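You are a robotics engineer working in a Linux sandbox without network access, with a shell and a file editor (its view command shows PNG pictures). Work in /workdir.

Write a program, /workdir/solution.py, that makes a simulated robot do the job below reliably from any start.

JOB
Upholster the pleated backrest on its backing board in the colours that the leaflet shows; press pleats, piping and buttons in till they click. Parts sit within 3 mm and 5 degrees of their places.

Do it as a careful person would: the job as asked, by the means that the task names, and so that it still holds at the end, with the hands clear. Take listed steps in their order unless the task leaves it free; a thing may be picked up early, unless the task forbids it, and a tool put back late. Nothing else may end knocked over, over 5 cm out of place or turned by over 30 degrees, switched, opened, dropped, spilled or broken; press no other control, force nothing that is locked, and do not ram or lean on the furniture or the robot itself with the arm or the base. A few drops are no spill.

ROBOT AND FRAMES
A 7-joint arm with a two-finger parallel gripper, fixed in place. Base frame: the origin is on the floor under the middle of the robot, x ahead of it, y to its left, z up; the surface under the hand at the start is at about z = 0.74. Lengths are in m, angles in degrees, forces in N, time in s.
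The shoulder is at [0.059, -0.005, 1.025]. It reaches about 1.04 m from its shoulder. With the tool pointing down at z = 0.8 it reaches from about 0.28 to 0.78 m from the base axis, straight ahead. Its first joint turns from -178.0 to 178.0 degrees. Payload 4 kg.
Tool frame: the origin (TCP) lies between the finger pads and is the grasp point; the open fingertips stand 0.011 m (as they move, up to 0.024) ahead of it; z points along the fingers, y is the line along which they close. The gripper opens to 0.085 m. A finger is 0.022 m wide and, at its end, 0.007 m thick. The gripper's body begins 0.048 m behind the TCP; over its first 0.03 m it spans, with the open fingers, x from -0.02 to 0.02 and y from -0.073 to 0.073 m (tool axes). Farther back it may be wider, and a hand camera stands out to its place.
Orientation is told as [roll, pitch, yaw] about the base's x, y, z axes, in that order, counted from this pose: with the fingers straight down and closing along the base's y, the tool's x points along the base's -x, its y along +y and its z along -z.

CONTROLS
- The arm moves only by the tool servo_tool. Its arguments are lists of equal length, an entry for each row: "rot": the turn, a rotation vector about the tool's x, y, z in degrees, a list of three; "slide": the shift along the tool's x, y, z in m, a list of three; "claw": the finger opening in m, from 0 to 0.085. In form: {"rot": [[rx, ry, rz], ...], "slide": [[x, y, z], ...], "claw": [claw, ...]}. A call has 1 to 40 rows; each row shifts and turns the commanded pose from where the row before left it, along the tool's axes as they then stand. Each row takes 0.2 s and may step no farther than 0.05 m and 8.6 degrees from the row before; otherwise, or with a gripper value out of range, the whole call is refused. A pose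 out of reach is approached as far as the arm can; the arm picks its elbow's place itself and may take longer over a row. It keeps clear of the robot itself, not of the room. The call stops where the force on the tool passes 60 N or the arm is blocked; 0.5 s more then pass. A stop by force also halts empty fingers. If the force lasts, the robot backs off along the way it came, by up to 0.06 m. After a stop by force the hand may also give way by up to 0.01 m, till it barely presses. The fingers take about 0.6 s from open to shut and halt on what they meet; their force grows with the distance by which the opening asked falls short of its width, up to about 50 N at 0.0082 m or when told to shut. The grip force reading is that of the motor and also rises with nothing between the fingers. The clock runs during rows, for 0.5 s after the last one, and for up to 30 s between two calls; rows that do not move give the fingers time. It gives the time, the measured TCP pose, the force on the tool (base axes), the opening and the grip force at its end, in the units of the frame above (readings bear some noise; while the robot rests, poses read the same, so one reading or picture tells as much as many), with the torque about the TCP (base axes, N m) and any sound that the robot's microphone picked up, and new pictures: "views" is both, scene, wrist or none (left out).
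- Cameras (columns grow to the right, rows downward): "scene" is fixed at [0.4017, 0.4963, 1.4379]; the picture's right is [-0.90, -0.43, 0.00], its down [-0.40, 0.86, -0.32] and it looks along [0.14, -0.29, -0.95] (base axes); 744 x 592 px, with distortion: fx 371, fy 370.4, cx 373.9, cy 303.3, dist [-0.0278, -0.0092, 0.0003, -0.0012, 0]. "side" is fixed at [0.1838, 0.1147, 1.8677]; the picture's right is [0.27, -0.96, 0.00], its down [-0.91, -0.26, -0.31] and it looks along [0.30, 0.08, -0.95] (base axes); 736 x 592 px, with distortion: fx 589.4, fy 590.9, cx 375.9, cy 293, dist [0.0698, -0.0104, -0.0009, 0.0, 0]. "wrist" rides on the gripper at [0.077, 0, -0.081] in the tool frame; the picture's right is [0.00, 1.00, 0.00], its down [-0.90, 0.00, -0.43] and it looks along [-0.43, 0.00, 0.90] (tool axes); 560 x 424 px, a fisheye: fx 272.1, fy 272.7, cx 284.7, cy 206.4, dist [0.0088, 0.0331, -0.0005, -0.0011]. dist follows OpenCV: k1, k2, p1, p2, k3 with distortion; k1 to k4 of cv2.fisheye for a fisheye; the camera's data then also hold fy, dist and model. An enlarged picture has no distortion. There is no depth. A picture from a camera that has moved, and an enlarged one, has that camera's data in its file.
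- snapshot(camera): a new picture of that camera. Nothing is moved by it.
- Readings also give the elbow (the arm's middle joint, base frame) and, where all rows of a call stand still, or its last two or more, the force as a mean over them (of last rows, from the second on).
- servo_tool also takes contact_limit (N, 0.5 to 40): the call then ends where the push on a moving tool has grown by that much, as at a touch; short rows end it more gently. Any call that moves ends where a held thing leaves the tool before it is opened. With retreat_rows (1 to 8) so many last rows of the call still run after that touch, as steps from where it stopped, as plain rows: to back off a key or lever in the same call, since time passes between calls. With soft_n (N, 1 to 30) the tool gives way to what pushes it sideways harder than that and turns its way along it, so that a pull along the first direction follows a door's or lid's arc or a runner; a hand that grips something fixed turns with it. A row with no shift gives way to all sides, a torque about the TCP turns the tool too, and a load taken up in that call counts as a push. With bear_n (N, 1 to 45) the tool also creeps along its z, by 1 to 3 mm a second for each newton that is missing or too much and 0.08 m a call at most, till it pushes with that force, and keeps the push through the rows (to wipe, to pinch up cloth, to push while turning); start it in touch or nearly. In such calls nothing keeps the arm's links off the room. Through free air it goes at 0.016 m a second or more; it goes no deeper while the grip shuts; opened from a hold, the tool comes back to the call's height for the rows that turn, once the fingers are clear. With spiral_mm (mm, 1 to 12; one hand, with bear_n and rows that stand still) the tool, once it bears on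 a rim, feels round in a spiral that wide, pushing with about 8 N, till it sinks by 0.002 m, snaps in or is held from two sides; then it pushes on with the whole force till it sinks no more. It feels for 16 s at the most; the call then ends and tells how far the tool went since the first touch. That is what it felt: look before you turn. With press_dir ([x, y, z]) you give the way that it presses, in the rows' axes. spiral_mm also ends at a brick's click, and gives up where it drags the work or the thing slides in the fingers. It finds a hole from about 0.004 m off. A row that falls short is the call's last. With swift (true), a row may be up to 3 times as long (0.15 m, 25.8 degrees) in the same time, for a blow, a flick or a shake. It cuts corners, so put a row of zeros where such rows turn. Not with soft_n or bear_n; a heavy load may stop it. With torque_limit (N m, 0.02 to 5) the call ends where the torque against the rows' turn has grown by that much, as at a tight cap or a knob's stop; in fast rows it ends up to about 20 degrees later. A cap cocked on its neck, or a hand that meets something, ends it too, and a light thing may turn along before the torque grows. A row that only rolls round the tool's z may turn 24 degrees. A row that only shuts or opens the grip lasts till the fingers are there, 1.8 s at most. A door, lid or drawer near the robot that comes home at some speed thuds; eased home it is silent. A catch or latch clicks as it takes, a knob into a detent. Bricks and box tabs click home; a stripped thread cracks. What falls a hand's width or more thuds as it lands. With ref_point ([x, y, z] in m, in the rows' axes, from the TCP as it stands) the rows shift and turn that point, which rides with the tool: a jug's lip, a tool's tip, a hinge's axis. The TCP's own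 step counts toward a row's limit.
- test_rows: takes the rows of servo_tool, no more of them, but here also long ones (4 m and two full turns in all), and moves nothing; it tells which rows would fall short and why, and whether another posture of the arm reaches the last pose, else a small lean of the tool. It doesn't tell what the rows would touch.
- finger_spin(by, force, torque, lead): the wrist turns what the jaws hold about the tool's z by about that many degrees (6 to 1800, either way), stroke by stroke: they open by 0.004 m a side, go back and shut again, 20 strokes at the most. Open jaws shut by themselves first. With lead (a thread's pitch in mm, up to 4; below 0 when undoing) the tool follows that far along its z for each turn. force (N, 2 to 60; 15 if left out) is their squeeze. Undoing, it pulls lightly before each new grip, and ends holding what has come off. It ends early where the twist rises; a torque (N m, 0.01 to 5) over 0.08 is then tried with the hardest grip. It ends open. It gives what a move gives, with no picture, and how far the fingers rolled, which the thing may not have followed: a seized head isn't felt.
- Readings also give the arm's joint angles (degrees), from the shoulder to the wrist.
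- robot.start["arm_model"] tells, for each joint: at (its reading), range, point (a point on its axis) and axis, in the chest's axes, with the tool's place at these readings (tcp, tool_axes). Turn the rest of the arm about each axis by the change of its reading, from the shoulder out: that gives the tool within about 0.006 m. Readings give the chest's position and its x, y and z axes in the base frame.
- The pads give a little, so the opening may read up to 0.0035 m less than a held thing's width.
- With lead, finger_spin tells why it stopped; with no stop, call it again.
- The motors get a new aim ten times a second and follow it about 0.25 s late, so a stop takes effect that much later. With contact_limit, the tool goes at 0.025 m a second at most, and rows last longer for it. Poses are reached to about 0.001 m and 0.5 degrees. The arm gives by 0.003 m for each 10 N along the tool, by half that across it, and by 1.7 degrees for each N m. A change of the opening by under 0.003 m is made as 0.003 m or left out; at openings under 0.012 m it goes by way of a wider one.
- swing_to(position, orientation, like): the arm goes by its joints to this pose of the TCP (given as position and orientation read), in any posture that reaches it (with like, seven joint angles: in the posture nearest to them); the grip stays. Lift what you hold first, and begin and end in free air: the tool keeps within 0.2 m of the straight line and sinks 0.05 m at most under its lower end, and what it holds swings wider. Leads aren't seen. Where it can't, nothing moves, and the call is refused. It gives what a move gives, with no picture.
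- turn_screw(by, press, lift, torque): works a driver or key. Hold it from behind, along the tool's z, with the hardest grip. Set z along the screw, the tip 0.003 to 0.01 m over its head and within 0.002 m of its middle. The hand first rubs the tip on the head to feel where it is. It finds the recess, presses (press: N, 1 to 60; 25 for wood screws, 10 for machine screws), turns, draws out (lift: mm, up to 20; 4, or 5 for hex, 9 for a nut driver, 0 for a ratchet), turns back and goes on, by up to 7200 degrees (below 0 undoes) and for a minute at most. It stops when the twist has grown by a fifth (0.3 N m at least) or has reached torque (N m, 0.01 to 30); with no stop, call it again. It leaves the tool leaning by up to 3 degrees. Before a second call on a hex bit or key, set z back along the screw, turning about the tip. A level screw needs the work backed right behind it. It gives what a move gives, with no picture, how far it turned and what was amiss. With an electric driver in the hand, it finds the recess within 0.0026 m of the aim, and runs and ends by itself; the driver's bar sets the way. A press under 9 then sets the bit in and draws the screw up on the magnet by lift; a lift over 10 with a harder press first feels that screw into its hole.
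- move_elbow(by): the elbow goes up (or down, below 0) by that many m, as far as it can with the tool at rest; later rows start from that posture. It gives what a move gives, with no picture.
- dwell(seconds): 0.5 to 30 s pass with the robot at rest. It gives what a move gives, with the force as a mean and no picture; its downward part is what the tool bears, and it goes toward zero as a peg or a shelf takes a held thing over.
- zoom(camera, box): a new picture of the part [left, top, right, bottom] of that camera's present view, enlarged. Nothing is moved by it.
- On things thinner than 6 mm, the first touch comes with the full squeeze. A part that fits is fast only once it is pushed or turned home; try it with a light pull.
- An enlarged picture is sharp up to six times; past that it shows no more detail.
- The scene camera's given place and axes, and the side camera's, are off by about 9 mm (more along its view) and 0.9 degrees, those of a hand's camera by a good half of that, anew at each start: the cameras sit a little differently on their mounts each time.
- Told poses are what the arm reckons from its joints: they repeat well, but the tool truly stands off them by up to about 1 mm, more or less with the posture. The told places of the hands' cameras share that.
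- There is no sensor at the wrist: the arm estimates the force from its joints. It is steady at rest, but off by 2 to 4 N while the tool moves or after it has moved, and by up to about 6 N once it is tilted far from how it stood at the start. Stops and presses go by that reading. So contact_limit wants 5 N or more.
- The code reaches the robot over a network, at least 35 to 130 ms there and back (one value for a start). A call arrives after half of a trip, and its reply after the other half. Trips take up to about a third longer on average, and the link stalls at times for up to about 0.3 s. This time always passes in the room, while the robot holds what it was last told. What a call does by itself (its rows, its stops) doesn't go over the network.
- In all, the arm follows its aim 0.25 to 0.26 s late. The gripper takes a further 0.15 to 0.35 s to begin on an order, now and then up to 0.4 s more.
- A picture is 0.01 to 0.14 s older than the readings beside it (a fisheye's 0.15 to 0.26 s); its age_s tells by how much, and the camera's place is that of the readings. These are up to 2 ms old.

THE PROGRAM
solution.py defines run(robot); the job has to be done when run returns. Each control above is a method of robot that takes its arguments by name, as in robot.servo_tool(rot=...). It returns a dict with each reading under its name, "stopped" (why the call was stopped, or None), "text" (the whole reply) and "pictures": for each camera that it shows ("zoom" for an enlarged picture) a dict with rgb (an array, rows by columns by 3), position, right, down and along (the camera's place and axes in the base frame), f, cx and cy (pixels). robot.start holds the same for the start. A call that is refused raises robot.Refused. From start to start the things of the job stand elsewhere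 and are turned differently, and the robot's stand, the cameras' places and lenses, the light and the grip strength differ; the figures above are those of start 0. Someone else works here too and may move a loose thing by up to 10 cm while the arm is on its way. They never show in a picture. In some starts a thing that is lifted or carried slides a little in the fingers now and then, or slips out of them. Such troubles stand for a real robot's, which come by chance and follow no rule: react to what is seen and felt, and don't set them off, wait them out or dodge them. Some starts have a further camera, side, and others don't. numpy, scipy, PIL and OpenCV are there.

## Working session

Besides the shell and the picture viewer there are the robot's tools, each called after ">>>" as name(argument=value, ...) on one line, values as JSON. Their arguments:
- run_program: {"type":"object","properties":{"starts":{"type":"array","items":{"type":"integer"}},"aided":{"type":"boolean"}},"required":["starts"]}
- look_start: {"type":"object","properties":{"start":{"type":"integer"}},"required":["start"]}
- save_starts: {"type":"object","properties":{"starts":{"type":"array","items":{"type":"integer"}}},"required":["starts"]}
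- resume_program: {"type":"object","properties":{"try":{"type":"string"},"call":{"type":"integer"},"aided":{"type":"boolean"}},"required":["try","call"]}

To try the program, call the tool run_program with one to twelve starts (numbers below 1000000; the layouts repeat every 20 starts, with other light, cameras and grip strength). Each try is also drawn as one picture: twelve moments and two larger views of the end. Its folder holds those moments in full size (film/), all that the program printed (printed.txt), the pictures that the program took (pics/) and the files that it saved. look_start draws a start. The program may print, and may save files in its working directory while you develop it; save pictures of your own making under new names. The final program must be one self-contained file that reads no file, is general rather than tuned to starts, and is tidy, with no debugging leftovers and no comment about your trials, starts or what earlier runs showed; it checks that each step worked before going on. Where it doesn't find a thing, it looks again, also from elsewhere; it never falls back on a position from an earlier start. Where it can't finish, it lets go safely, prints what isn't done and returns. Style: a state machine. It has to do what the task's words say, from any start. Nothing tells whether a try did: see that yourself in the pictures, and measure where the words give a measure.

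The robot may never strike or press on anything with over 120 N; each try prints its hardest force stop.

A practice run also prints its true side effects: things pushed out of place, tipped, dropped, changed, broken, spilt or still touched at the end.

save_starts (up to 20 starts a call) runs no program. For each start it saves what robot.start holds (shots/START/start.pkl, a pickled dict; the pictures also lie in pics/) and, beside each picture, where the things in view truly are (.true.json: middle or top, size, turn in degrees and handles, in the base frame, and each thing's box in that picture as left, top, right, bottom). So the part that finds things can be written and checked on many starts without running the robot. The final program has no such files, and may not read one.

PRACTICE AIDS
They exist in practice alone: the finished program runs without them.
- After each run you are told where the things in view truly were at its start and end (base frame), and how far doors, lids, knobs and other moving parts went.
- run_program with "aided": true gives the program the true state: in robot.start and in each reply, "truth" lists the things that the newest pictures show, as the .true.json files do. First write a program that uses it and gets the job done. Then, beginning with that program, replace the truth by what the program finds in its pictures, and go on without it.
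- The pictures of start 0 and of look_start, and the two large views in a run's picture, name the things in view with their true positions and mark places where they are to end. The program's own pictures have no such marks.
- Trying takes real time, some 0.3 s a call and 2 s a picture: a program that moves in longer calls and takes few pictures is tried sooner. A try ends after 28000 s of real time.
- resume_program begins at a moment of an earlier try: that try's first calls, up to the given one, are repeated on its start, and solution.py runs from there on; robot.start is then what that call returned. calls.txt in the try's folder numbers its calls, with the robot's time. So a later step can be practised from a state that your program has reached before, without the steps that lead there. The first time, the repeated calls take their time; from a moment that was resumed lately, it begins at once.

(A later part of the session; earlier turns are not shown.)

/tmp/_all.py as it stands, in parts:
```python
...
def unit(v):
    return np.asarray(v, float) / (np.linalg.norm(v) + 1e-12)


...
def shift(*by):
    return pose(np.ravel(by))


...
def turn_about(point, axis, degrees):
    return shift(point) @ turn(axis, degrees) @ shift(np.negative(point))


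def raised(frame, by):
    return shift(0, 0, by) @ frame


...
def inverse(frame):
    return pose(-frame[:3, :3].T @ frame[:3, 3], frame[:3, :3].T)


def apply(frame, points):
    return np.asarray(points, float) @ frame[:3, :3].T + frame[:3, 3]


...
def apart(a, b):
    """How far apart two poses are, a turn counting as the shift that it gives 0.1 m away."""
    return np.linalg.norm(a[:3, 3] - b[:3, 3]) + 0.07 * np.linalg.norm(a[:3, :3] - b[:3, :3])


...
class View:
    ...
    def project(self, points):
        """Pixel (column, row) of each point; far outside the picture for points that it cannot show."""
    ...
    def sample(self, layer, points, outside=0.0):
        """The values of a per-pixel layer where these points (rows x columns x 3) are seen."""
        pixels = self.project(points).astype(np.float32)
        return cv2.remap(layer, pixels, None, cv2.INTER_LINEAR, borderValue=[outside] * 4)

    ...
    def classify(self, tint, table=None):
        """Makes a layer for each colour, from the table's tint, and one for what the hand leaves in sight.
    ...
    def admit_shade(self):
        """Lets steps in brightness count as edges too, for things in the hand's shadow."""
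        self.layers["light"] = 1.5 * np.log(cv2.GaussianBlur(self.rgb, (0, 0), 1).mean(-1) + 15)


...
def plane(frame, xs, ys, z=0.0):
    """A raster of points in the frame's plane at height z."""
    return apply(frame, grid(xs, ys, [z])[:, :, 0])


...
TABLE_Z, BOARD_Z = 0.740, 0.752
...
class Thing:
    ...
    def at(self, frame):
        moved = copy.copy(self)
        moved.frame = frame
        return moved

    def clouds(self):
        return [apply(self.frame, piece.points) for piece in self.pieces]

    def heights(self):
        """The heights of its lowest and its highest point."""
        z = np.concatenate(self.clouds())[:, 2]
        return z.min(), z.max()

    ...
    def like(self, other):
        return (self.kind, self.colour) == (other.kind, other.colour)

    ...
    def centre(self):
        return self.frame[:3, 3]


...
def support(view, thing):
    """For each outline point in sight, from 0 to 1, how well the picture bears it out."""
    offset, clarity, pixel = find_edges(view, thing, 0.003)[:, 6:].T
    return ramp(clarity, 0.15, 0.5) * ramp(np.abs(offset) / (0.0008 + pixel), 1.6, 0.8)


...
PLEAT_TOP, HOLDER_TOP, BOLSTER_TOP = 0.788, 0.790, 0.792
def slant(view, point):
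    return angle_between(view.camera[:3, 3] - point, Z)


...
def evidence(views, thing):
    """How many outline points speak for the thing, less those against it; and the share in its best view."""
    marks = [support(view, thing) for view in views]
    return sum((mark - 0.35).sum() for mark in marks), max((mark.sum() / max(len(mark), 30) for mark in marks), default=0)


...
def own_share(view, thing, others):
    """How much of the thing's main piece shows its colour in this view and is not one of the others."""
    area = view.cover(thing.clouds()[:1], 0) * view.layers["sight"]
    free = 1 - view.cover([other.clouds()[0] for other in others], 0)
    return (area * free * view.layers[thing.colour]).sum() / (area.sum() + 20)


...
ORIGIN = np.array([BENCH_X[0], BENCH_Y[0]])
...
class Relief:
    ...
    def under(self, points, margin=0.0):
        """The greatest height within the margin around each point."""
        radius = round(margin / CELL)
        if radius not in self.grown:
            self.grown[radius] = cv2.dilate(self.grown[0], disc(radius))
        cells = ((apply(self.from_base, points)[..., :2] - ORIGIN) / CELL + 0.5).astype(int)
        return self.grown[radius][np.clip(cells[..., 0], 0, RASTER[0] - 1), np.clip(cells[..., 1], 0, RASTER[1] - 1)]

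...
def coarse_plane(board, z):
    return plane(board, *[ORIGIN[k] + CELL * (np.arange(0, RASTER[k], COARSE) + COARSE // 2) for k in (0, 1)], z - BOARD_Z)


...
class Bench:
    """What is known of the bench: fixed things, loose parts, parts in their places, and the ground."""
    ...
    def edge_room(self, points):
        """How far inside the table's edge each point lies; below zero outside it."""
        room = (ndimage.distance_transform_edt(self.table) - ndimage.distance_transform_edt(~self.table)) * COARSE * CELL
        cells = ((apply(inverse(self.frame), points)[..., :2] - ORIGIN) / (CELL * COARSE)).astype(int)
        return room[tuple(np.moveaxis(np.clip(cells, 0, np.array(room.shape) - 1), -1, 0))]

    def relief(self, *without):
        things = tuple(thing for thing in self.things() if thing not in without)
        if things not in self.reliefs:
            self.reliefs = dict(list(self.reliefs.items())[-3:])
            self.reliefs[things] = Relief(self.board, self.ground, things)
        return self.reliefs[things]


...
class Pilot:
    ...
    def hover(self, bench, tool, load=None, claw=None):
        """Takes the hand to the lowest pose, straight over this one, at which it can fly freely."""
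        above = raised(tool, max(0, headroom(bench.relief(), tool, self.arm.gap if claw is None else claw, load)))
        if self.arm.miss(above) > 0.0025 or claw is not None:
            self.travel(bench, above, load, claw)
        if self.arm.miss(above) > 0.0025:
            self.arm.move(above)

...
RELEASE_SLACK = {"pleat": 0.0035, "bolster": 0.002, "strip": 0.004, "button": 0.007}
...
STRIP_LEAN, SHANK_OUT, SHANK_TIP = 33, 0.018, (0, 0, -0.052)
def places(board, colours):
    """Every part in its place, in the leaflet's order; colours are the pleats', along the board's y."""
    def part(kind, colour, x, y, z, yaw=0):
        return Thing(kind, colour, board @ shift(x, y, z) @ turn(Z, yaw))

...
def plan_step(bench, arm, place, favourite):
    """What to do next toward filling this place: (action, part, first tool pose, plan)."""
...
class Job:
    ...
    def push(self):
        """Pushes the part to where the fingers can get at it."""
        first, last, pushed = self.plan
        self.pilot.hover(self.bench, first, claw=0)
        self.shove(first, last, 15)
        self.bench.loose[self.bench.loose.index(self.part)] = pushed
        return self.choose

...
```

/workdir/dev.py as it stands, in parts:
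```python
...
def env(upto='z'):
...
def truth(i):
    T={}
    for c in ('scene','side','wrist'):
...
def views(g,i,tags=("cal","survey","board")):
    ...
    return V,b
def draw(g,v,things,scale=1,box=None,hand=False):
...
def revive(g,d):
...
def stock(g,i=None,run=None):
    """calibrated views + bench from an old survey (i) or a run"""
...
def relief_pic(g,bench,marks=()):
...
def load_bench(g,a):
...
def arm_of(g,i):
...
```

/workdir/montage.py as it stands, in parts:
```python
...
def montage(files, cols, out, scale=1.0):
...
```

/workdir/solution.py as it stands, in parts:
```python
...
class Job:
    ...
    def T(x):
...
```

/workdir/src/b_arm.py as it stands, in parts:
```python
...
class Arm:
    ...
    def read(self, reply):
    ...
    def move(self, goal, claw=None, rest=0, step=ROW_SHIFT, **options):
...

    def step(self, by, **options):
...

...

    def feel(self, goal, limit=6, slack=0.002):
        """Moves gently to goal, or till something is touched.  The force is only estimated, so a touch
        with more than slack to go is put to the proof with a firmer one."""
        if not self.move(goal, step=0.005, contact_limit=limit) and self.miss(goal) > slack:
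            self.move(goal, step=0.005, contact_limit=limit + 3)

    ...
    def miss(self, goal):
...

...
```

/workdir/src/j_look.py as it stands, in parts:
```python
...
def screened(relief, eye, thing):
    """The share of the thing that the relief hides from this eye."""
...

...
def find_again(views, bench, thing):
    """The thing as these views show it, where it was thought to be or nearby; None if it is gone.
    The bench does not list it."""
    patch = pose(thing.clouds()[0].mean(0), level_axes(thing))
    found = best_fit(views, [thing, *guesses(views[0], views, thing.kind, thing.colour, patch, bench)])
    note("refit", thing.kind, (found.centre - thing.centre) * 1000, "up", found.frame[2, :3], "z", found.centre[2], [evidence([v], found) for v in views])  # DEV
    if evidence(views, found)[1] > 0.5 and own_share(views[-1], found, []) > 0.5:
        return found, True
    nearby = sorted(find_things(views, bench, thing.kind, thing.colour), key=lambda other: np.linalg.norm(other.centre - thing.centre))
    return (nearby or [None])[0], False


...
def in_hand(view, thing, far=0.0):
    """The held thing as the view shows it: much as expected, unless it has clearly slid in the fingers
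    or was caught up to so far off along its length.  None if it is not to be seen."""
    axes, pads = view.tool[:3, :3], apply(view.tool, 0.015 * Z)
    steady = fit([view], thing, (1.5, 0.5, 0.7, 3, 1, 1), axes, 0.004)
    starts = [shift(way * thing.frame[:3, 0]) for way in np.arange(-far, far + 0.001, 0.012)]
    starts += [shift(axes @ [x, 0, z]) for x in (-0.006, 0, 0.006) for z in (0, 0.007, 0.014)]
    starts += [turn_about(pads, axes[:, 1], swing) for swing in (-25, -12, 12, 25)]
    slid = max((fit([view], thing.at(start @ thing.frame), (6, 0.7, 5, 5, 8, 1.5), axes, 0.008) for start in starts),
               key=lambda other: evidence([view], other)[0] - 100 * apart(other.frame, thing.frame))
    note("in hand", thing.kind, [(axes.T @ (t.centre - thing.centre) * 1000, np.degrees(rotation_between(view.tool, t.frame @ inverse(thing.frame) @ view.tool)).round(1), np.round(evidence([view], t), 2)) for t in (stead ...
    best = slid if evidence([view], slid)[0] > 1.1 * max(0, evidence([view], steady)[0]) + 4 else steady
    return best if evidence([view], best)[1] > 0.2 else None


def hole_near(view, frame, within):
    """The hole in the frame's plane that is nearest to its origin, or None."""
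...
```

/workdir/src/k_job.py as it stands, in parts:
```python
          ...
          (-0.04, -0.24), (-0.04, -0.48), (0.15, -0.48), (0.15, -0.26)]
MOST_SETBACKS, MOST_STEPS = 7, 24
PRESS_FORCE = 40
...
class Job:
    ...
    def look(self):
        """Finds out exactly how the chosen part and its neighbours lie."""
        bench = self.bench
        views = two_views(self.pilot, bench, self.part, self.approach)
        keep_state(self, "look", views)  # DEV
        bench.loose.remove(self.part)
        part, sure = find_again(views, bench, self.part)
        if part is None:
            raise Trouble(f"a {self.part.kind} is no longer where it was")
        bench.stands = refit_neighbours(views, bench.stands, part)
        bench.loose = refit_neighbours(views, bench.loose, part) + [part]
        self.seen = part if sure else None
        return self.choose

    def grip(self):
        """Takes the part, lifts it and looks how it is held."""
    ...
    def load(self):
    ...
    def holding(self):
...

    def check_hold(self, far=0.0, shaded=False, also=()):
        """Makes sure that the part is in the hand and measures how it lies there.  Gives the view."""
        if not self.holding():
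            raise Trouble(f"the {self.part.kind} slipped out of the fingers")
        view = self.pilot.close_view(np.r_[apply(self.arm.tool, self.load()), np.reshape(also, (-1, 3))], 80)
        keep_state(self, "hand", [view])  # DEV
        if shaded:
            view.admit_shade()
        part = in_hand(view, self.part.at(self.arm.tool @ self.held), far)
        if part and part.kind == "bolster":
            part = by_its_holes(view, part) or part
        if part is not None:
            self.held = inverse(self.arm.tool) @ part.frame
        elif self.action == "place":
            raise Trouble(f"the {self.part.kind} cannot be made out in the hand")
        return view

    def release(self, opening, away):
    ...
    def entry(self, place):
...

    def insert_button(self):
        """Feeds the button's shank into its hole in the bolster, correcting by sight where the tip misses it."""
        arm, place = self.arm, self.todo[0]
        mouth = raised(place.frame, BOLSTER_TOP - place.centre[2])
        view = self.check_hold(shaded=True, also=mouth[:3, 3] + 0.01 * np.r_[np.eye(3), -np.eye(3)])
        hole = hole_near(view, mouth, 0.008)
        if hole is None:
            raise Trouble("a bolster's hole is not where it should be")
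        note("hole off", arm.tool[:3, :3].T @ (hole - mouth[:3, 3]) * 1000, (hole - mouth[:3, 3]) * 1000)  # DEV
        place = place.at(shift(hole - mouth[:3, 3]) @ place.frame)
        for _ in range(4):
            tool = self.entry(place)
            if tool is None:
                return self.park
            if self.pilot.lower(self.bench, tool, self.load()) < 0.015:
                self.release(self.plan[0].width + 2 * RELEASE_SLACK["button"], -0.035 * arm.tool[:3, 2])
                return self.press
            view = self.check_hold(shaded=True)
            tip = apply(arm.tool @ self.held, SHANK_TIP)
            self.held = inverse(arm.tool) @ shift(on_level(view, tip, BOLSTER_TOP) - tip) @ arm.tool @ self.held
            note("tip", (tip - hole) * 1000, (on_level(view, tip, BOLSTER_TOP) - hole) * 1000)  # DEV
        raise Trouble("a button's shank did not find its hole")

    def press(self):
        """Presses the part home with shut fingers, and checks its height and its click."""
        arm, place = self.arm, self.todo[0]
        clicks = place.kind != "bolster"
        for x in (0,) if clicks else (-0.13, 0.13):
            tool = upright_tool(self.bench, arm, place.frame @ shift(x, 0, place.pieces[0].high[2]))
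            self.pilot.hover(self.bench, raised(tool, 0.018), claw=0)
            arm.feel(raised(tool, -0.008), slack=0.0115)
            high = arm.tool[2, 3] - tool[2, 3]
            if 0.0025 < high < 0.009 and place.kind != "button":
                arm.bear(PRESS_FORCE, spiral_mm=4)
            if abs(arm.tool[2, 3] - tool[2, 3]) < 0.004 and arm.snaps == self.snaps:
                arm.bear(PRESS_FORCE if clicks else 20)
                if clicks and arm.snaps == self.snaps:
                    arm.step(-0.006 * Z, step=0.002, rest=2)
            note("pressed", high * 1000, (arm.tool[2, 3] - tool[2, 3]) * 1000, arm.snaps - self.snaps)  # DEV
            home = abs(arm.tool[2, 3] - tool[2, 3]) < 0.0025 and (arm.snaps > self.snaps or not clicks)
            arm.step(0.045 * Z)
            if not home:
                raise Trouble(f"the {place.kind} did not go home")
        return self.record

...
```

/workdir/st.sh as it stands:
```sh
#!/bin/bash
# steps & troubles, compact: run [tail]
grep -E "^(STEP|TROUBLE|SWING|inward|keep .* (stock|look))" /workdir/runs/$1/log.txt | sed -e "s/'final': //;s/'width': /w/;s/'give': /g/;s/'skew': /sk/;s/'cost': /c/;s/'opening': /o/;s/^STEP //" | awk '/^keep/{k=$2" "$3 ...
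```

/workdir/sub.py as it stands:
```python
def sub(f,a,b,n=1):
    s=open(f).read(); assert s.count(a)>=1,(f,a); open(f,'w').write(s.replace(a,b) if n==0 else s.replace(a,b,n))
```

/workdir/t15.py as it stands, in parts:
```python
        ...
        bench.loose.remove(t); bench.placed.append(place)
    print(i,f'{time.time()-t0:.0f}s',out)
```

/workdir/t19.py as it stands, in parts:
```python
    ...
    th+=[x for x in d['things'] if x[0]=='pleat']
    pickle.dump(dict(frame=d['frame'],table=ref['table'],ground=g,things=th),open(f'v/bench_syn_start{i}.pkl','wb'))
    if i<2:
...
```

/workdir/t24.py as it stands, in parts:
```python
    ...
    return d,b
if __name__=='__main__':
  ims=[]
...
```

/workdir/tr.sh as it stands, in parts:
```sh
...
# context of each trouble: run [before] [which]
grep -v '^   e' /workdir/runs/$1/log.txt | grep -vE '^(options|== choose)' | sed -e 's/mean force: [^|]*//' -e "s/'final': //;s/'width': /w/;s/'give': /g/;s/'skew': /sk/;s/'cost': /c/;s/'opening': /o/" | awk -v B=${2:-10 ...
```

View /workdir/v/w.png

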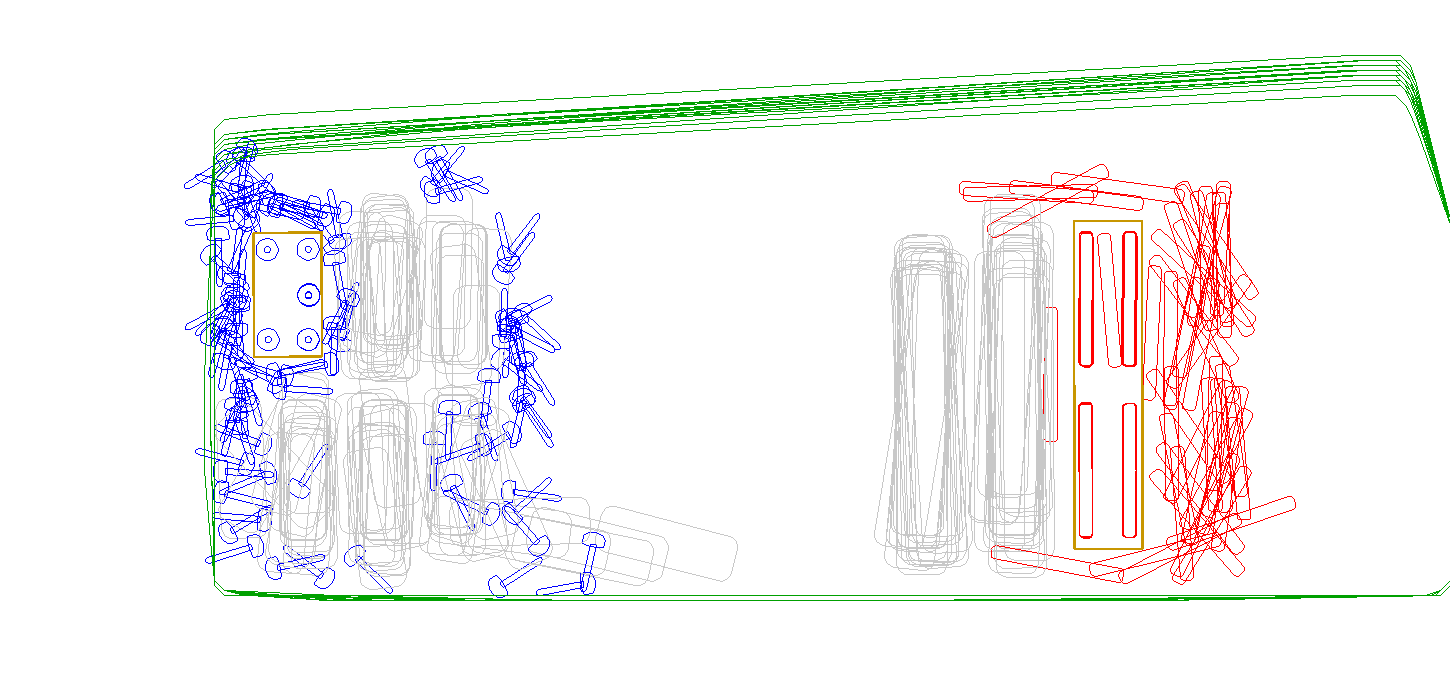

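```bash
cd /workdir; export OMP_NUM_THREADS=1
python3 - <<'EOF'
from sub import sub
sub('src/j_look.py','''    axes, pads = view.tool[:3, :3], apply(view.tool, 0.015 * Z)
    steady =''','''    def merit(other):
        return support(view, other).sum() if thing.kind == "button" else evidence([view], other)[0]

    axes, pads = view.tool[:3, :3], apply(view.tool, 0.015 * Z)
    if thing.kind == "button":
        view.admit_shade()
    steady =''')
sub('src/j_look.py','key=lambda other: evidence([view], other)[0] - 100','key=lambda other: merit(other) - 100')
sub('src/j_look.py','''    best = slid if evidence([view], slid)[0] > 1.1 * max(0, evidence([view], steady)[0]) + 4 else steady
''','''    best = slid if merit(slid) > (1.22 if thing.kind == "button" else 1.1) * max(0, merit(steady)) + 4 else steady
''')
sub('src/j_look.py','np.round(evidence([view], t), 2)) for t in (steady, slid)])','np.round([merit(t), evidence([view], t)[1]], 2)) for t in (steady, slid)])')
sub('src/j_look.py','''    if evidence(views, found)[1] > 0.5 and own_share(views[-1], found, []) > 0.5:
        return found, True
''','''    shares = [own_share(view, found, []) for view in views]
    hidden = screened(bench.relief(), views[-1].camera[:3, 3], found)
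    if evidence(views, found)[1] > 0.5 and max(shares) > 0.5 and shares[-1] + 0.7 * hidden > 0.5:
        return found, True
''')
sub('src/k_job.py','''        self.seen = part if sure else None
''','''        self.seen = part if sure else None
        if not sure and apart(part.frame, self.part.frame) < 0.01:
            self.arm.failed.append(self.approach)
''')
sub('src/k_job.py','def check_hold(self, far=0.0, shaded=False, also=()):','def check_hold(self, far=0.0, also=()):')
sub('src/k_job.py','''        if shaded:
            view.admit_shade()
''','')
old=open('src/k_job.py').read(); a=old.index('    def insert_button(self):'); b=old.index('    def press(self):')
new='''    def insert_button(self):
        """Feeds the button's shank into its hole in the bolster and lets it drop in."""
        arm, place = self.arm, self.todo[0]
        mouth = raised(place.frame, BOLSTER_TOP - place.centre[2])
        hole = hole_near(self.check_hold(also=mouth[:3, 3] + 0.01 * np.r_[np.eye(3), -np.eye(3)]), mouth, 0.005)
        note("hole off", hole is not None and (hole - mouth[:3, 3]) * 1000)  # DEV
        tool = self.entry(place if hole is None else place.at(shift(hole - mouth[:3, 3]) @ place.frame))
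        if tool is None:
            return self.park
        self.pilot.hover(self.bench, tool, self.load())
        if not self.tap_round(tool):
            print("Setback: a button's shank did not find its hole.")
            note("TROUBLE a button's shank did not find its hole")  # DEV
            self.arm.failed.append(self.approach)
            self.action = "park"
            self.check_hold()
            return self.park
        self.release(self.plan[0].width + 2 * RELEASE_SLACK["button"], -0.035 * arm.tool[:3, 2])
        return self.press

    def tap_round(self, tool):
        """Taps with the shank's tip, each time close to where it has sunk deepest, till it goes into the hole."""
        arm, taps = self.arm, []
        touch = raised(tool, BOLSTER_TOP - apply(tool @ self.held, SHANK_TIP)[2])
        spots = [0.002 * np.array([i + j / 2, 0.87 * j, 0]) for i in range(-4, 5) for j in range(-3, 4)]
        for _ in range(MOST_TAPS):
            deepest = min(taps, key=lambda tap: tap[0], default=(0, 0))[1]
            spot = spots.pop(np.argmin([np.linalg.norm(spot - deepest) + 0.6 * np.linalg.norm(spot) for spot in spots]))
            there = shift(spot) @ touch
            arm.move(raised(there, 0.005), rest=2)
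            arm.feel(raised(there, -0.01), slack=0.004, step=0.003)
            taps.append((arm.tool[2, 3] - touch[2, 3] + 0.15 * np.linalg.norm(spot), spot))
            note("tap", spot * 1000, (arm.tool[:3, 3] - touch[:3, 3]) * 1000)  # DEV
            if arm.tool[2, 3] < touch[2, 3] - 0.007:
                arm.feel(shift(spot) @ tool, slack=0.01)
                return self.holding()
            arm.step((touch[2, 3] + 0.005 - arm.aim[2, 3]) * Z)
        return False

'''
open('src/k_job.py','w').write(old[:a]+new+old[b:])
sub('src/k_job.py','MOST_SETBACKS, MOST_STEPS = 7, 24','MOST_SETBACKS, MOST_STEPS, MOST_TAPS = 7, 24, 14')
sub('src/b_arm.py','''    def feel(self, goal, limit=6, slack=0.002):''','''    def feel(self, goal, limit=6, slack=0.002, step=0.005):''')
sub('src/b_arm.py','''        if not self.move(goal, step=0.005, contact_limit=limit) and self.miss(goal) > slack:
            self.move(goal, step=0.005, contact_limit=limit + 3)''','''        if not self.move(goal, step=step, contact_limit=limit) and self.miss(goal) > slack:
            self.move(goal, step=step, contact_limit=limit + 3)''')
EOF
cat > t26.py <<'EOF'
# in-hand button fits: how far the chosen fit moves the tip
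import dev,pickle,glob,sys
globals().update(dev.env('k'))
L=[]
note=lambda *a: L.append(a)
in_hand.__globals__['note']=note
n=0
for f in sorted(glob.glob('runs/02[156]_start*/k*_hand.pkl')):
    d=pickle.load(open(f,'rb'))
    if d['part'][0]!='button': continue
    v=dev.revive(globals(),d['views'][0]); b=Bench(d['frame']); v.classify(d['tint'],coarse_plane(b.frame,TABLE_Z)[d['table']])
    thing=Thing(*d['part'][:3]).at(d['tool']@d['held']); r=in_hand(v,thing); n+=1
    tip=r and (v.tool[:3,:3].T@(apply(r.frame,SHANK_TIP)-apply(thing.frame,SHANK_TIP))*1000).round(1)
    m=[x[2][0] for x in L[-1][2]]
    if r is None or np.abs(tip).max()>2 or m[1]>1.15*m[0]: print(f[5:22],'over' if abs(apply(inverse(d['frame']),d['tool'][:3,3])[1])<0.14 else 'pick',tip,np.round(m,1),'*'*int(m[1]>1.22*m[0]+4))
print(n)
EOF
python3 t26.py
```

```text
021_start17/k063_ over [ 1.  -0.1  0.1] [51.6 62.8] 
021_start17/k070_ pick [0.4 0.2 0. ] [19.8 22.8] 
021_start7/k074_h pick None [5.  4.6] 
021_start7/k080_h over [-0.5 -0.6  0.3] [54.9 63.4] 
025_start21/k074_ pick [0.6 0.5 2.1] [44.7 45.7] 
025_start22/k052_ pick [ 0.9  0.6 -2.9] [39.3 39.5] 
025_start22/k058_ pick [-6.2  8.6 -5.9] [22.3 47. ] *
025_start22/k091_ pick [ 3.4  0.6 -3.6] [38.2 43.5] 
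025_start23/k075_ pick [-0.7  0.3 -7.2] [35.5 41. ] 
025_start23/k083_ pick None [4.4 5.1] 
025_start24/k055_ pick [ -0.2 -10.3  -5.5] [21.4 49.8] *
026_start26/k061_ pick [-0.3  0.3  3.5] [44. 45.] 
026_start26/k067_ pick [ 0.4 -0.6  7.9] [44. 44.] 
026_start26/k081_ pick [ 0.  -0.   2.9] [26.6 31.4] 
026_start28/k060_ pick [ 4.7 -1.5  2.1] [64.8 65.8] 
026_start28/k064_ pick [ 0.7 -0.   6.1] [43. 43.] 
026_start28/k070_ pick [1.3 0.1 0.2] [19.6 24.2] 
026_start29/k066_ over [ 2.2  0.3 -0.5] [59.  60.6] 
026_start29/k075_ pick [0.7 0.1 3.8] [34.7 36.8] 
026_start32/k050_ pick [ 0.7 -0.2 -0. ] [39.2 45.5] 
026_start32/k068_ pick [0.7 0.1 5.1] [34.2 34.3] 
026_start32/k074_ pick [ 0.7  0.7 -2.6] [39.6 41.1] 
026_start36/k056_ over [0.2 0.4 0. ] [33.7 41.1] 
026_start36/k057_ over [ 0.2 -1.2 -0. ] [31.8 41. ] 
026_start36/k064_ over [ 0.5 -0.2  0.2] [37.8 46.2] 
226
```

```bash
cd /workdir; export OMP_NUM_THREADS=1; cat > t29.py <<'EOF'
# planner Monte Carlo: stand of layout i, parts of layout j.  t29.py kind seed n  (failures -> v/hard_kind_seed.pkl)
import dev,pickle,sys,time
globals().update(dev.env('k'))
def make(i,j,kind,seed):
    rng=np.random.default_rng(seed)
    a,src=dev.load_bench(globals(),f'syn_start{i}'),dev.load_bench(globals(),f'syn_start{j}'); arm=dev.arm_of(globals(),i)
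    b=Bench(a.frame); b.table,b.ground=src.table,src.ground; M=a.frame@inverse(src.frame)
    b.stands=[t.at(M@t.frame) for t in src.stands]; P=places(b.frame,['white','teal','blue','teal','white'])
    first=next(k for k,p in enumerate(P) if p.kind==kind); b.placed,todo=P[:first],[p for p in P if p.kind==kind]
    left={p.kind for p in P[first:]}
    b.loose=[t.at(M@t.frame) for t in src.loose if t.kind in left]
    for n,t in enumerate(b.loose):
        if t.kind==kind=='button' and t.heights()[0]<0.742:
            for _ in range(5):
                m=t.at(shift(*rng.normal(0,.003,2),0)@turn_about(apply(t.frame,SHANK_TIP),Z,rng.normal(0,10))@t.frame); pts=apply(m.frame,t.points)
                if (b.relief(t).under(np.concatenate(m.clouds()),0.001)<0.743).all() and b.edge_room(m.centre)>0.004 and b.edge_room(apply(m.frame,[0,0,-.03]))>0: b.loose[n]=m; break
    return b,arm,todo
def uv(b,t): return ','.join(str(int(x)) for x in apply(inverse(b.frame),t.centre)[:2]*1000)
def play(b,arm,todo,most=14):
    out=''; todo=list(todo)
    for _ in range(most):
        C=[t for t in b.loose if todo and t.like(todo[0])]
        if not C: return out,True
        try: act,t,first,plan=plan_step(b,arm,todo[0],None)
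        except Trouble: return out+' FAIL '+' '.join(f'{uv(b,t)} r{np.linalg.norm(t.centre[:2]):.2f}' for t in C),False
        if act=='push': b.loose[b.loose.index(t)]=plan[2]; out+=f' push({uv(b,t)}>{uv(b,plan[2])})'; continue
        g=plan[0]; out+=('.' if act=='place' else 'p') if g.cost<4 and t.like(todo[0]) else f' {act}{"" if t.like(todo[0]) else t.kind}(w{g.width*1000:.0f}s{g.skew}c{g.cost:.1f})'
        b.loose.remove(t)
        if t.like(todo[0]): b.placed.append(todo.pop(0))
    return out+' LOOP',False
if __name__=='__main__':
    kind,seed,n=sys.argv[1],int(sys.argv[2]),int(sys.argv[3]); rng=np.random.default_rng(seed); hard=[]; T=time.time()
    for k in range(n):
        i,j=(int(x) for x in rng.integers(0,20,2)); t0=time.time()
        out,ok=play(*make(i,j,kind,k))
        if len(out)>6: print((i,j,k),f'{time.time()-t0:.0f}s',out,flush=True)
        if not ok: hard.append((i,j,k))
    print(len(hard),'of',n,hard,round(time.time()-T))
EOF
(python3 t29.py button 1 30 > v/mc1.txt 2>&1 &) ; python3 t29.py button 2 30 > v/mc2.txt 2>&1; sleep 20; cat v/mc1.txt v/mc2.txt
```

```text
(15, 19, 1) 14s ...p park(w12s15c4.1) FAIL 195,478 r0.92
(0, 2, 2) 18s ..ppp FAIL 171,214 r0.72
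(5, 16, 6) 16s ..ppp FAIL 150,444 r0.77
(2, 6, 14) 15s ..ppp park(w12s-15c5.1)
(2, 9, 15) 17s ..pp place(w22s0c5.0)p
(19, 2, 16) 14s ....p FAIL 171,214 r0.69
(18, 4, 18) 19s .pppp FAIL 161,417 r0.79
(0, 15, 20) 17s ...p place(w22s0c5.0)p
(9, 9, 22) 14s ... park(w12s15c4.2) park(w12s-15c8.0) park(w12s0c5.4)
(14, 3, 28) 25s pppp park(w12s-15c4.6) park(w12s15c4.8)
(6, 19, 29) 14s ....p park(w22s-30c4.7)
5 of 30 [(15, 19, 1), (0, 2, 2), (5, 16, 6), (19, 2, 16), (18, 4, 18)] 469
(9, 1, 3) 20s .pppp park(w12s15c4.6)
(16, 14, 5) 17s ..p place(w22s0c5.0)pp
(4, 13, 9) 15s ...pp FAIL -161,474 r0.56
(17, 13, 17) 14s ...pp FAIL -154,471 r0.49
(6, 6, 20) 20s .ppp park(w12s-15c5.1) park(w12s0c5.6)
(18, 18, 25) 23s pppp park(w22s-15c4.1) park(w22s-30c4.3)
(14, 2, 28) 18s ..pp park(w12s15c4.4) FAIL 171,214 r0.72
(9, 2, 29) 15s ....p FAIL 171,214 r0.73
4 of 30 [(4, 13, 9), (17, 13, 17), (14, 2, 28), (9, 2, 29)] 496
```

```bash
cd /workdir; export OMP_NUM_THREADS=1; cat > t30.py <<'EOF'
# pictures of hard cases: kind i,j,k ...
from t29 import *
from montage import montage
def crop(b,t,arm,marks=(),half=130):
    c=((apply(inverse(b.frame),t.centre)[:2]-ORIGIN)*1000).astype(int)
    im=dev.relief_pic(globals(),b,marks)[::-1,::-1]; im=np.ascontiguousarray(np.pad(im,((half,half),(half,half),(0,0)))[c[0]:c[0]+2*half,c[1]:c[1]+2*half][::-1,::-1])
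    d=b.frame[:3,:3].T@unit(arm.model.shoulder-t.centre); cv2.arrowedLine(im,(230,230),(int(230-28*d[1]),int(230-28*d[0])),(255,255,255),1)
    return cv2.resize(im,(390,390),interpolation=cv2.INTER_NEAREST)
if __name__=='__main__':
  ims=[]
  for a in sys.argv[2:]:
    i,j,k=map(int,a.split(',')); b,arm,todo=make(i,j,sys.argv[1],k); out,ok=play(b,arm,todo); print(a,out)
    if not ok:
        t=[t for t in b.loose if t.kind==sys.argv[1]][0]; im=crop(b,t,arm); cv2.putText(im,a,(5,20),0,.6,(255,255,255),1); ims.append(im)
        pickle.dump(([(t.kind,t.colour,t.frame) for t in b.loose],len(b.placed)),open(f'v/hard_{sys.argv[1]}_{a}.pkl','wb'))
  if ims: montage(ims,min(3,len(ims)),'v/w.png',1)
EOF
python3 t30.py button 15,19,1 0,2,2 5,16,6 18,4,18 4,13,9 17,13,17
```

```text
15,19,1 ...p park(w12s15c4.1) FAIL 195,478 r0.92
0,2,2 ..ppp FAIL 171,214 r0.72
5,16,6 ..ppp FAIL 150,444 r0.77
18,4,18 .pppp FAIL 161,417 r0.79
4,13,9 ...pp FAIL -161,474 r0.56
17,13,17 ...pp FAIL -154,471 r0.49
```

View /workdir/v/w.png

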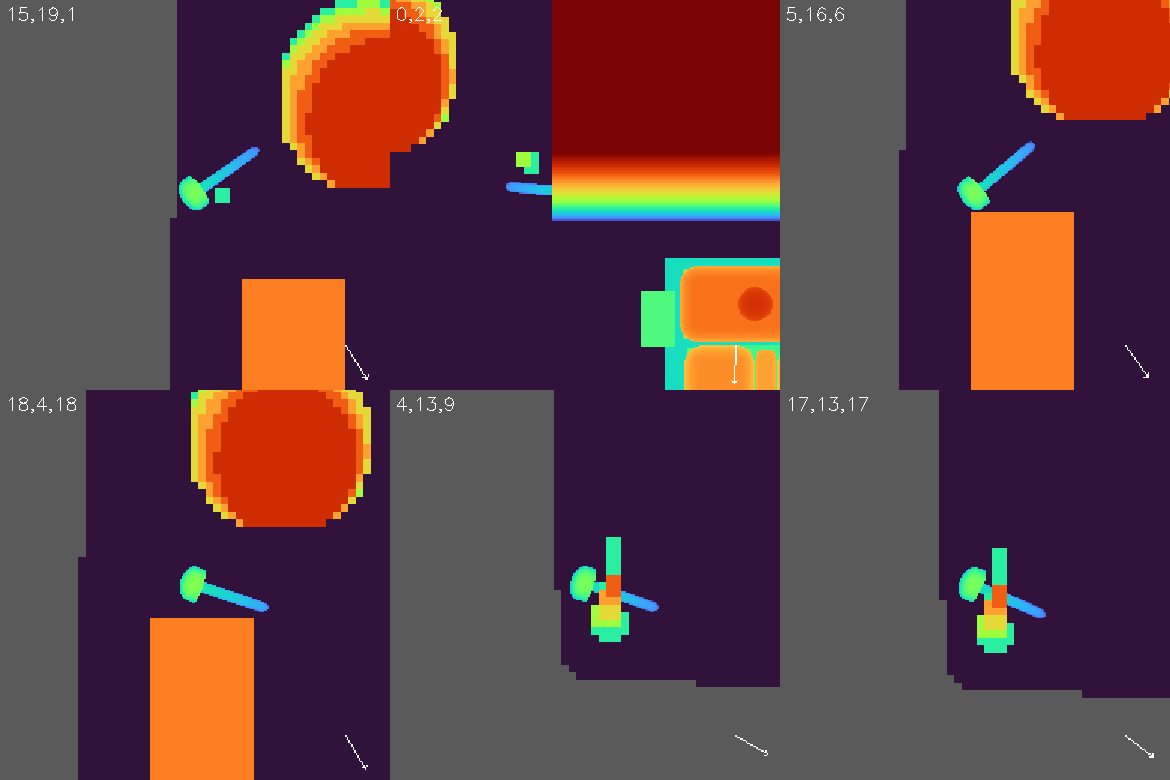

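```bash
cd /workdir; export OMP_NUM_THREADS=1; (timeout 540 python3 t29.py strip 1 24 > v/mc1.txt 2>&1 &) ; timeout 540 python3 t29.py strip 2 24 > v/mc2.txt 2>&1; sleep 15; cat v/mc1.txt v/mc2.txt; python3 - <<'EOF'
import dev
globals().update(dev.env('k'))
b=dev.load_bench(globals(),'syn_start2')
print([(apply(inverse(b.frame),t['centre'])*1000).round().tolist() for t in dev.truth(2) if 'button' in t['name']])
print({t['name'] for i in range(20) for t in dev.truth(i)})
EOF
```

```text
(15, 19, 1) 10s ... push(65,-501>59,-486).
(0, 2, 2) 9s ..p push(25,-497>25,-476)p
(5, 16, 6) 10s ... push(-63,-461>-143,-462).
(1, 0, 9) 17s .p parkbolster(w50s0c0.0)p push(129,-515>131,-525) push(131,-525>135,-509).
(18, 4, 18) 8s ... push(31,-460>111,-460).
(10, 5, 19) 8s ..p park(w33s-15c4.2)
(0, 15, 20) 5s .pp park(w33s-30c6.5)
(1, 5, 21) 8s .pp park(w33s-30c5.3)
(2, 19, 23) 7s ..p push(65,-501>59,-486).
0 of 24 [] 170
(8, 16, 2) 6s ..p push(-63,-461>-143,-462).
(6, 12, 4) 23s .. push(122,-508>118,-487). parkbolster(w50s0c0.0) park(w32s-15c4.7)
(16, 14, 5) 8s ... park(w33s15c4.7)
(19, 3, 6) 5s ... push(84,-496>78,-488).
(11, 5, 8) 11s pp park(w33s30c6.3) park(w33s-30c6.5)
(13, 13, 13) 11s ... push(97,-522>93,-506).
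(4, 12, 15) 14s ... parkbolster(w50s0c0.0) park(w32s-15c4.7)
(17, 13, 17) 11s ... push(97,-522>93,-501).
(0, 3, 19) 14s .p push(-62,-480>-66,-471)p push(84,-496>76,-473)p
(11, 10, 21) 9s .pp push(100,-481>99,-471) park(w33s-30c6.6)
0 of 24 [] 181
[[-185.0, 373.0, -5.0], [-205.0, 183.0, -5.0], [174.0, 236.0, -5.0], [-124.0, 168.0, 2.0], [123.0, 171.0, -4.0], [-99.0, 389.0, -4.0]]
{'piping strip', 'vinyl bolster', 'tufting button', 'vinyl pleat'}
```

```bash
cd /workdir; export OMP_NUM_THREADS=1; ./st.sh 025_start22 14; grep -E '^stock' runs/025_start22/log.txt | tail -1 | cut -c1-700; python3 - <<'EOF'
import dev
globals().update(dev.env('k')); from montage import montage
ims=[]
for run in ('025_start22','026_start29'):
    S,V,b=dev.stock(globals(),run=run)
    p=apply(b.frame,[0.17,0.22,0]); 
    for v in sorted(V,key=lambda v:slant(v,p))[:2]:
        im=dev.draw(globals(),v,[],2)
        for x in v.project(apply(b.leaflet.frame,[[t*0.165/0.29,0.235,t] for t in np.arange(0,.29,.01)]+[[0,y,0] for y in np.arange(0,.235,.01)])): cv2.circle(im,(int(2*x[0]),int(2*x[1])),2,(0,0,255),-1)
        ims.append(im)
montage(ims,2,'v/w.png',.6)
EOF
```

```text
5 place button [0.257, 0.383, 0.751] {w0.022, g0.007, True, sk0, c0.1344, o0.036} [0.285, -0.411, -0.866] @67 look 986.5
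4 park button [0.146, 0.448, 0.751] {w0.022, g0.007, False, sk0, c0.0, o0.036} [0.0, 0.0, -1.0] @71 look 1035.1
4 place button [0.328, 0.452, 0.751] {w0.022, g0.007, True, sk0, c0.0, o0.036} [0.404, -0.517, -0.755] @73 look 1070.6
TROUBLE there is no pose to look from
77 stock 1134.0
3 park button [0.089, 0.398, 0.751] {w0.022, g0.007, False, sk0, c0.1111, o0.036} [-0.174, 0.001, -0.985] @78 look 1155.2
3 place button [0.313, 0.435, 0.751] {w0.022, g0.007, True, sk0, c0.1344, o0.036} [0.43, -0.256, -0.866] @80 look 1194.0
2 park button [0.209, 0.256, 0.752] {w0.022, g0.007, False, sk0, c0.5268, o0.036} [-0.054, -0.198, -0.979] @84 look 1229.7
2 place button [0.329, 0.43, 0.751] {w0.022, g0.007, True, sk0, c0.1344, o0.036} [0.351, -0.356, -0.866] @86 look 1257.5
1 park button [0.467, 0.576, 0.751] {w0.012, g0.0015, False, sk-30, c9.5, o0.024} [0.375, -0.124, -0.919] @90 look 1296.9
TROUBLE the hand was stopped on its way: stopped in row 3: the held thing left the tool; the commanded pose is now the measured one
92 stock 1336.9
1 park button [0.433, 0.543, 0.752] {w0.022, g0.007, False, sk0, c0.5311, o0.036} [0.122, -0.165, -0.979] @93 look 1354.0
1 place button [0.353, 0.421, 0.751] {w0.022, g0.007, True, sk0, c0.1344, o0.036} [-0.496, -0.061, -0.866] @95 look 1375.5
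stock [['hw', [76, 412, 13], 1.0], ['rw', [-15, -409, -9], 1.0], ['bb', [145, 247, 0], 1.0]]
```

View /workdir/v/w.png

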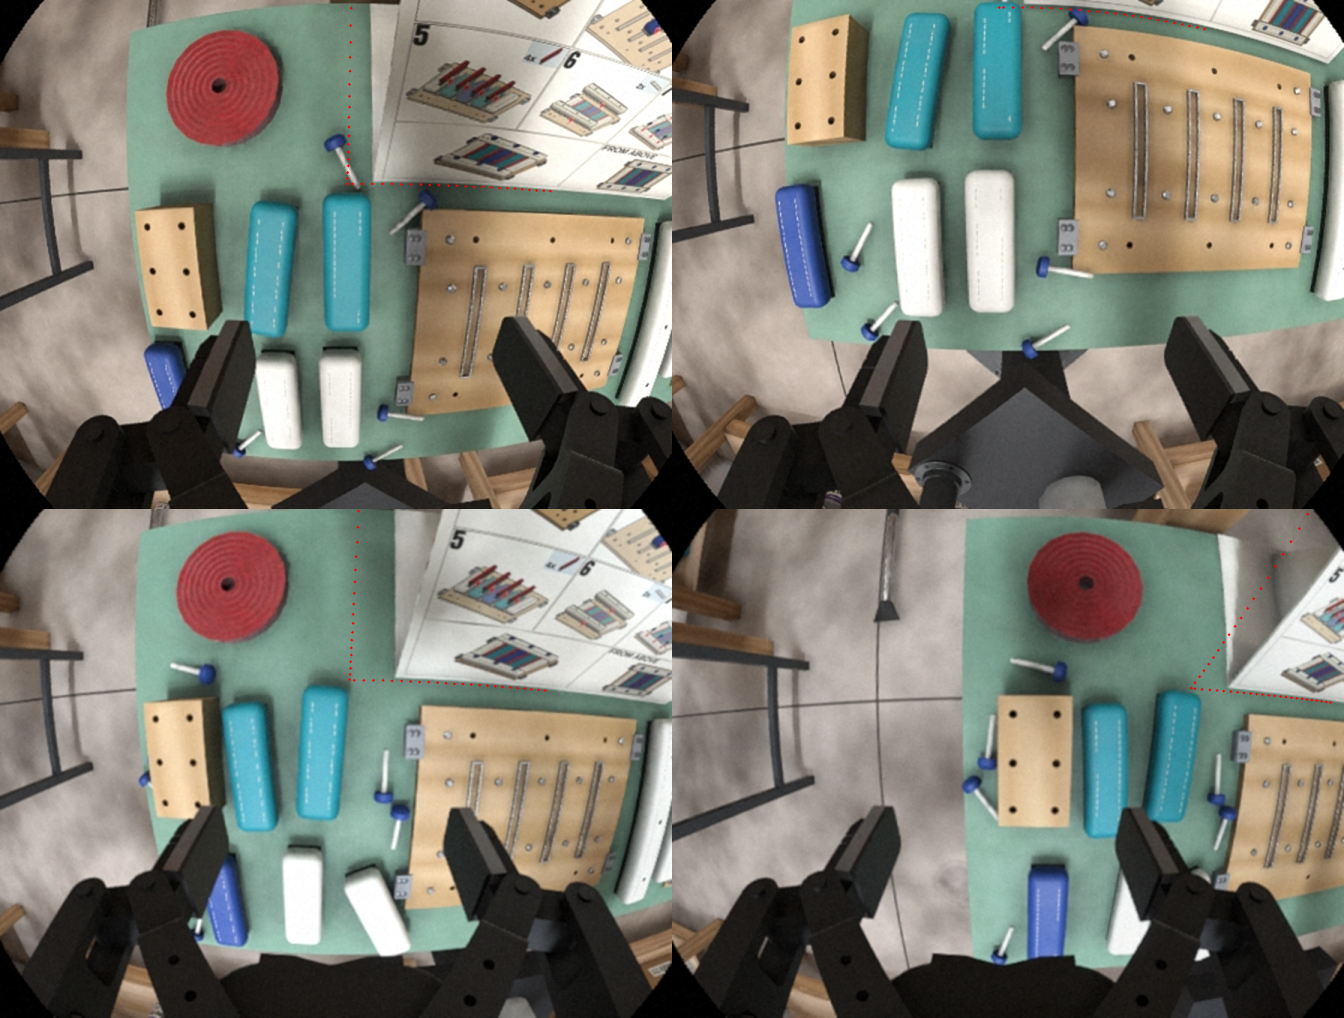

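```bash
cd /workdir; export OMP_NUM_THREADS=1; cat > t31.py <<'EOF'
import dev,glob
globals().update(dev.env('k'))
for run in sorted(glob.glob('runs/02[156]_start*')):
    S,V,b=dev.stock(globals(),run=run[5:])
    ys=np.arange(-0.3,0.3,0.002); pts=plane(b.frame,np.arange(0.17,0.23,0.004),ys,TABLE_Z-BOARD_Z)
    green=np.max([v.sample(v.layers['green']*v.layers['sight'],pts) for v in V],0); g=np.percentile(green,70,axis=0)>0.7
    lo,hi=ys[(ys<0)&g].max(),ys[(ys>0)&g].min()
    print(run[5:],round(lo,3),round(hi,3),round(hi-lo,3),round((hi+lo)/2,3))
EOF
python3 t31.py
```

```text
021_start17 -0.212 0.21 0.422 -0.001
021_start5 -0.212 0.212 0.424 0.0
021_start7 -0.208 0.216 0.424 0.004
025_start21 -0.212 0.212 0.424 0.0
025_start22 -0.212 0.212 0.424 0.0
025_start23 -0.22 0.204 0.424 -0.008
025_start24 -0.212 0.21 0.422 -0.001
026_start26 -0.214 0.212 0.426 -0.001
026_start28 -0.212 0.212 0.424 0.0
026_start29 -0.234 0.19 0.424 -0.022
026_start30 -0.202 0.222 0.424 0.01
026_start32 -0.214 0.212 0.426 -0.001
026_start36 -0.214 0.212 0.426 -0.001
```

```bash
cd /workdir; for r in 026_start26 026_start32 026_start28; do grep -v '^   e' runs/$r/log.txt | grep -vE '^(options|== choose)' | grep -B6 'did not close' | sed -e 's/mean force: [^|]*//' -e 's/q\[[^]]*\]//' | cut -c1-190; done; ./st.sh 026_start26 16;  ./st.sh 026_start28 16
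```

```text
refit button [-1.5, -0.3, 0.0] up [0.988, -0.0, 0.154] z 0.7514 [[40.4621, 0.826], [53.3, 1.0]]
STEP 5 place button [0.639, 0.4, 0.751] {'width': 0.022, 'give': 0.007, 'final': True, 'skew': 0, 'cost': 4.8663, 'opening': 0.025} [0.496, -0.514, -0.7]
== grip
   > t528.4 [0.6344, 0.409, 0.8229] [29.7, 36.2, 177.9] F[-0.6, 0.8, 0.1] gap 0.0255  
   > t531.3 [0.6335, 0.4083, 0.7732] [29.8, 36.2, 177.9] F[-0.9, 0.2, 1.0] gap 0.0255  
   > t532.7 [0.6334, 0.4114, 0.7776] [29.5, 36.5, 177.9] F[-2.9, 4.2, 4.8] gap 0.0  
TROUBLE the fingers did not close on the button
refit button [-0.547, 0.743, 0.098] up [0.988, -0.0, 0.152] z 0.7516 [[54.4417, 0.9981], [55.25, 1.0]]
STEP 2 place button [0.64, 0.226, 0.752] {'width': 0.022, 'give': 0.007, 'final': True, 'skew': 0, 'cost': 3.4865, 'opening': 0.027} [0.224, -0.557, -0.799]
== grip
   > t744.5 [0.6402, 0.2335, 0.8243] [26.8, 26.3, 160.3] F[1.8, -1.9, 1.3] gap 0.0267  
   > t747.3 [0.6404, 0.2326, 0.7746] [27.0, 26.4, 160.2] F[-0.4, -2.5, 4.7] gap 0.0272  
   > t748.9 [0.6398, 0.2388, 0.7809] [26.7, 26.7, 160.3] F[-2.7, 3.5, 13.0] gap 0.0  
TROUBLE the fingers did not close on the button
5 park button [0.735, 0.37, 0.751] {w0.022, g0.007, False, sk0, c0.7797, o0.03} [0.341, 0.027, -0.94] @54 look 587.4
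5 place button [0.533, 0.152, 0.751] {w0.022, g0.007, True, sk0, c0.0, o0.036} [-0.304, 0.582, -0.755] @56 look 620.5
4 park button [0.61, 0.392, 0.751] {w0.012, g0.0015, False, sk0, c2.6111, o0.026} [0.01, -0.171, -0.985] @60 look 663.6
4 place button [0.543, 0.161, 0.751] {w0.022, g0.007, True, sk0, c0.1344, o0.036} [-0.453, 0.212, -0.866] @62 look 698.2
3 park button [0.532, 0.353, 0.751] {w0.012, g0.0015, False, sk0, c2.6111, o0.026} [0.153, -0.078, -0.985] @66 look 747.2
inward 13 [-0.005, -0.065, 0.0]
3 place button [0.514, 0.202, 0.751] {w0.022, g0.007, True, sk0, c0.0, o0.036} [0.343, -0.559, -0.755] @68 look 789.6
2 park button [0.645, 0.395, 0.751] {w0.012, g0.0015, False, sk15, c3.4944, o0.023} [0.0, 0.0, -1.0] @72 look 829.6
inward 39 [-0.145, -0.07, 0.0]
2 place button [0.522, 0.174, 0.749] {w0.022, g0.007, True, sk0, c0.2243, o0.036} [0.479, -0.448, -0.755] @74 look 872.0
TROUBLE the hand cannot get at a button
78 stock 925.9
TROUBLE the hand cannot get at a button
79 stock 956.0
1 park button [0.76, 0.194, 0.751] {w0.012, g0.0015, False, sk-15, c5.1154, o0.032} [0.243, -0.115, -0.963] @80 look 975.2
1 place button [0.542, 0.142, 0.751] {w0.022, g0.007, True, sk0, c0.1344, o0.036} [-0.424, 0.265, -0.866] @82 look 1004.8
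7 place bolster [0.454, -0.549, 0.76] {w0.05, g0.005, True, sk0, c0.0, o0.064} [0.0, 0.0, -1.0] @47 look 593.6
6 place button [0.661, 0.258, 0.751] {w0.022, g0.007, True, sk0, c0.1344, o0.036} [0.096, -0.491, -0.866] @51 look 635.5
inward 8 [0.02, -0.04, 0.0]
5 place button [0.542, -0.019, 0.751] {w0.022, g0.007, True, sk0, c0.3322, o0.036} [-0.458, -0.201, -0.866] @55 look 685.1
4 place button [0.346, 0.216, 0.752] {w0.022, g0.007, True, sk0, c3.4906, o0.027} [-0.282, 0.53, -0.8] @59 look 741.0
inward 16 [0.03, -0.08, 0.0]
3 park button [0.586, 0.246, 0.752] {w0.012, g0.0015, False, sk0, c2.6111, o0.026} [-0.019, -0.17, -0.985] @63 look 789.9
inward 21 [0.075, -0.045, 0.0]
3 place button [0.547, 0.099, 0.751] {w0.022, g0.007, True, sk0, c0.4344, o0.03} [0.187, -0.464, -0.866] @65 look 831.7
2 park button [0.694, 0.04, 0.751] {w0.022, g0.007, False, sk30, c6.0518, o0.036} [0.401, 0.027, -0.916] @69 look 871.2
2 place button [0.564, 0.052, 0.751] {w0.022, g0.007, True, sk0, c0.0, o0.036} [-0.27, 0.598, -0.755] @71 look 910.5
TROUBLE the hand cannot get at a button
75 stock 964.2
1 park button [0.498, 0.208, 0.752] {w0.012, g0.0015, False, sk0, c5.8889, o0.015} [0.344, -0.061, -0.937] @76 look 988.2
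inward 6 [-0.005, -0.03, 0.0]
1 place button [0.565, 0.032, 0.751] {w0.022, g0.007, True, sk0, c0.1344, o0.036} [-0.428, 0.258, -0.866] @78 look 1025.5
```

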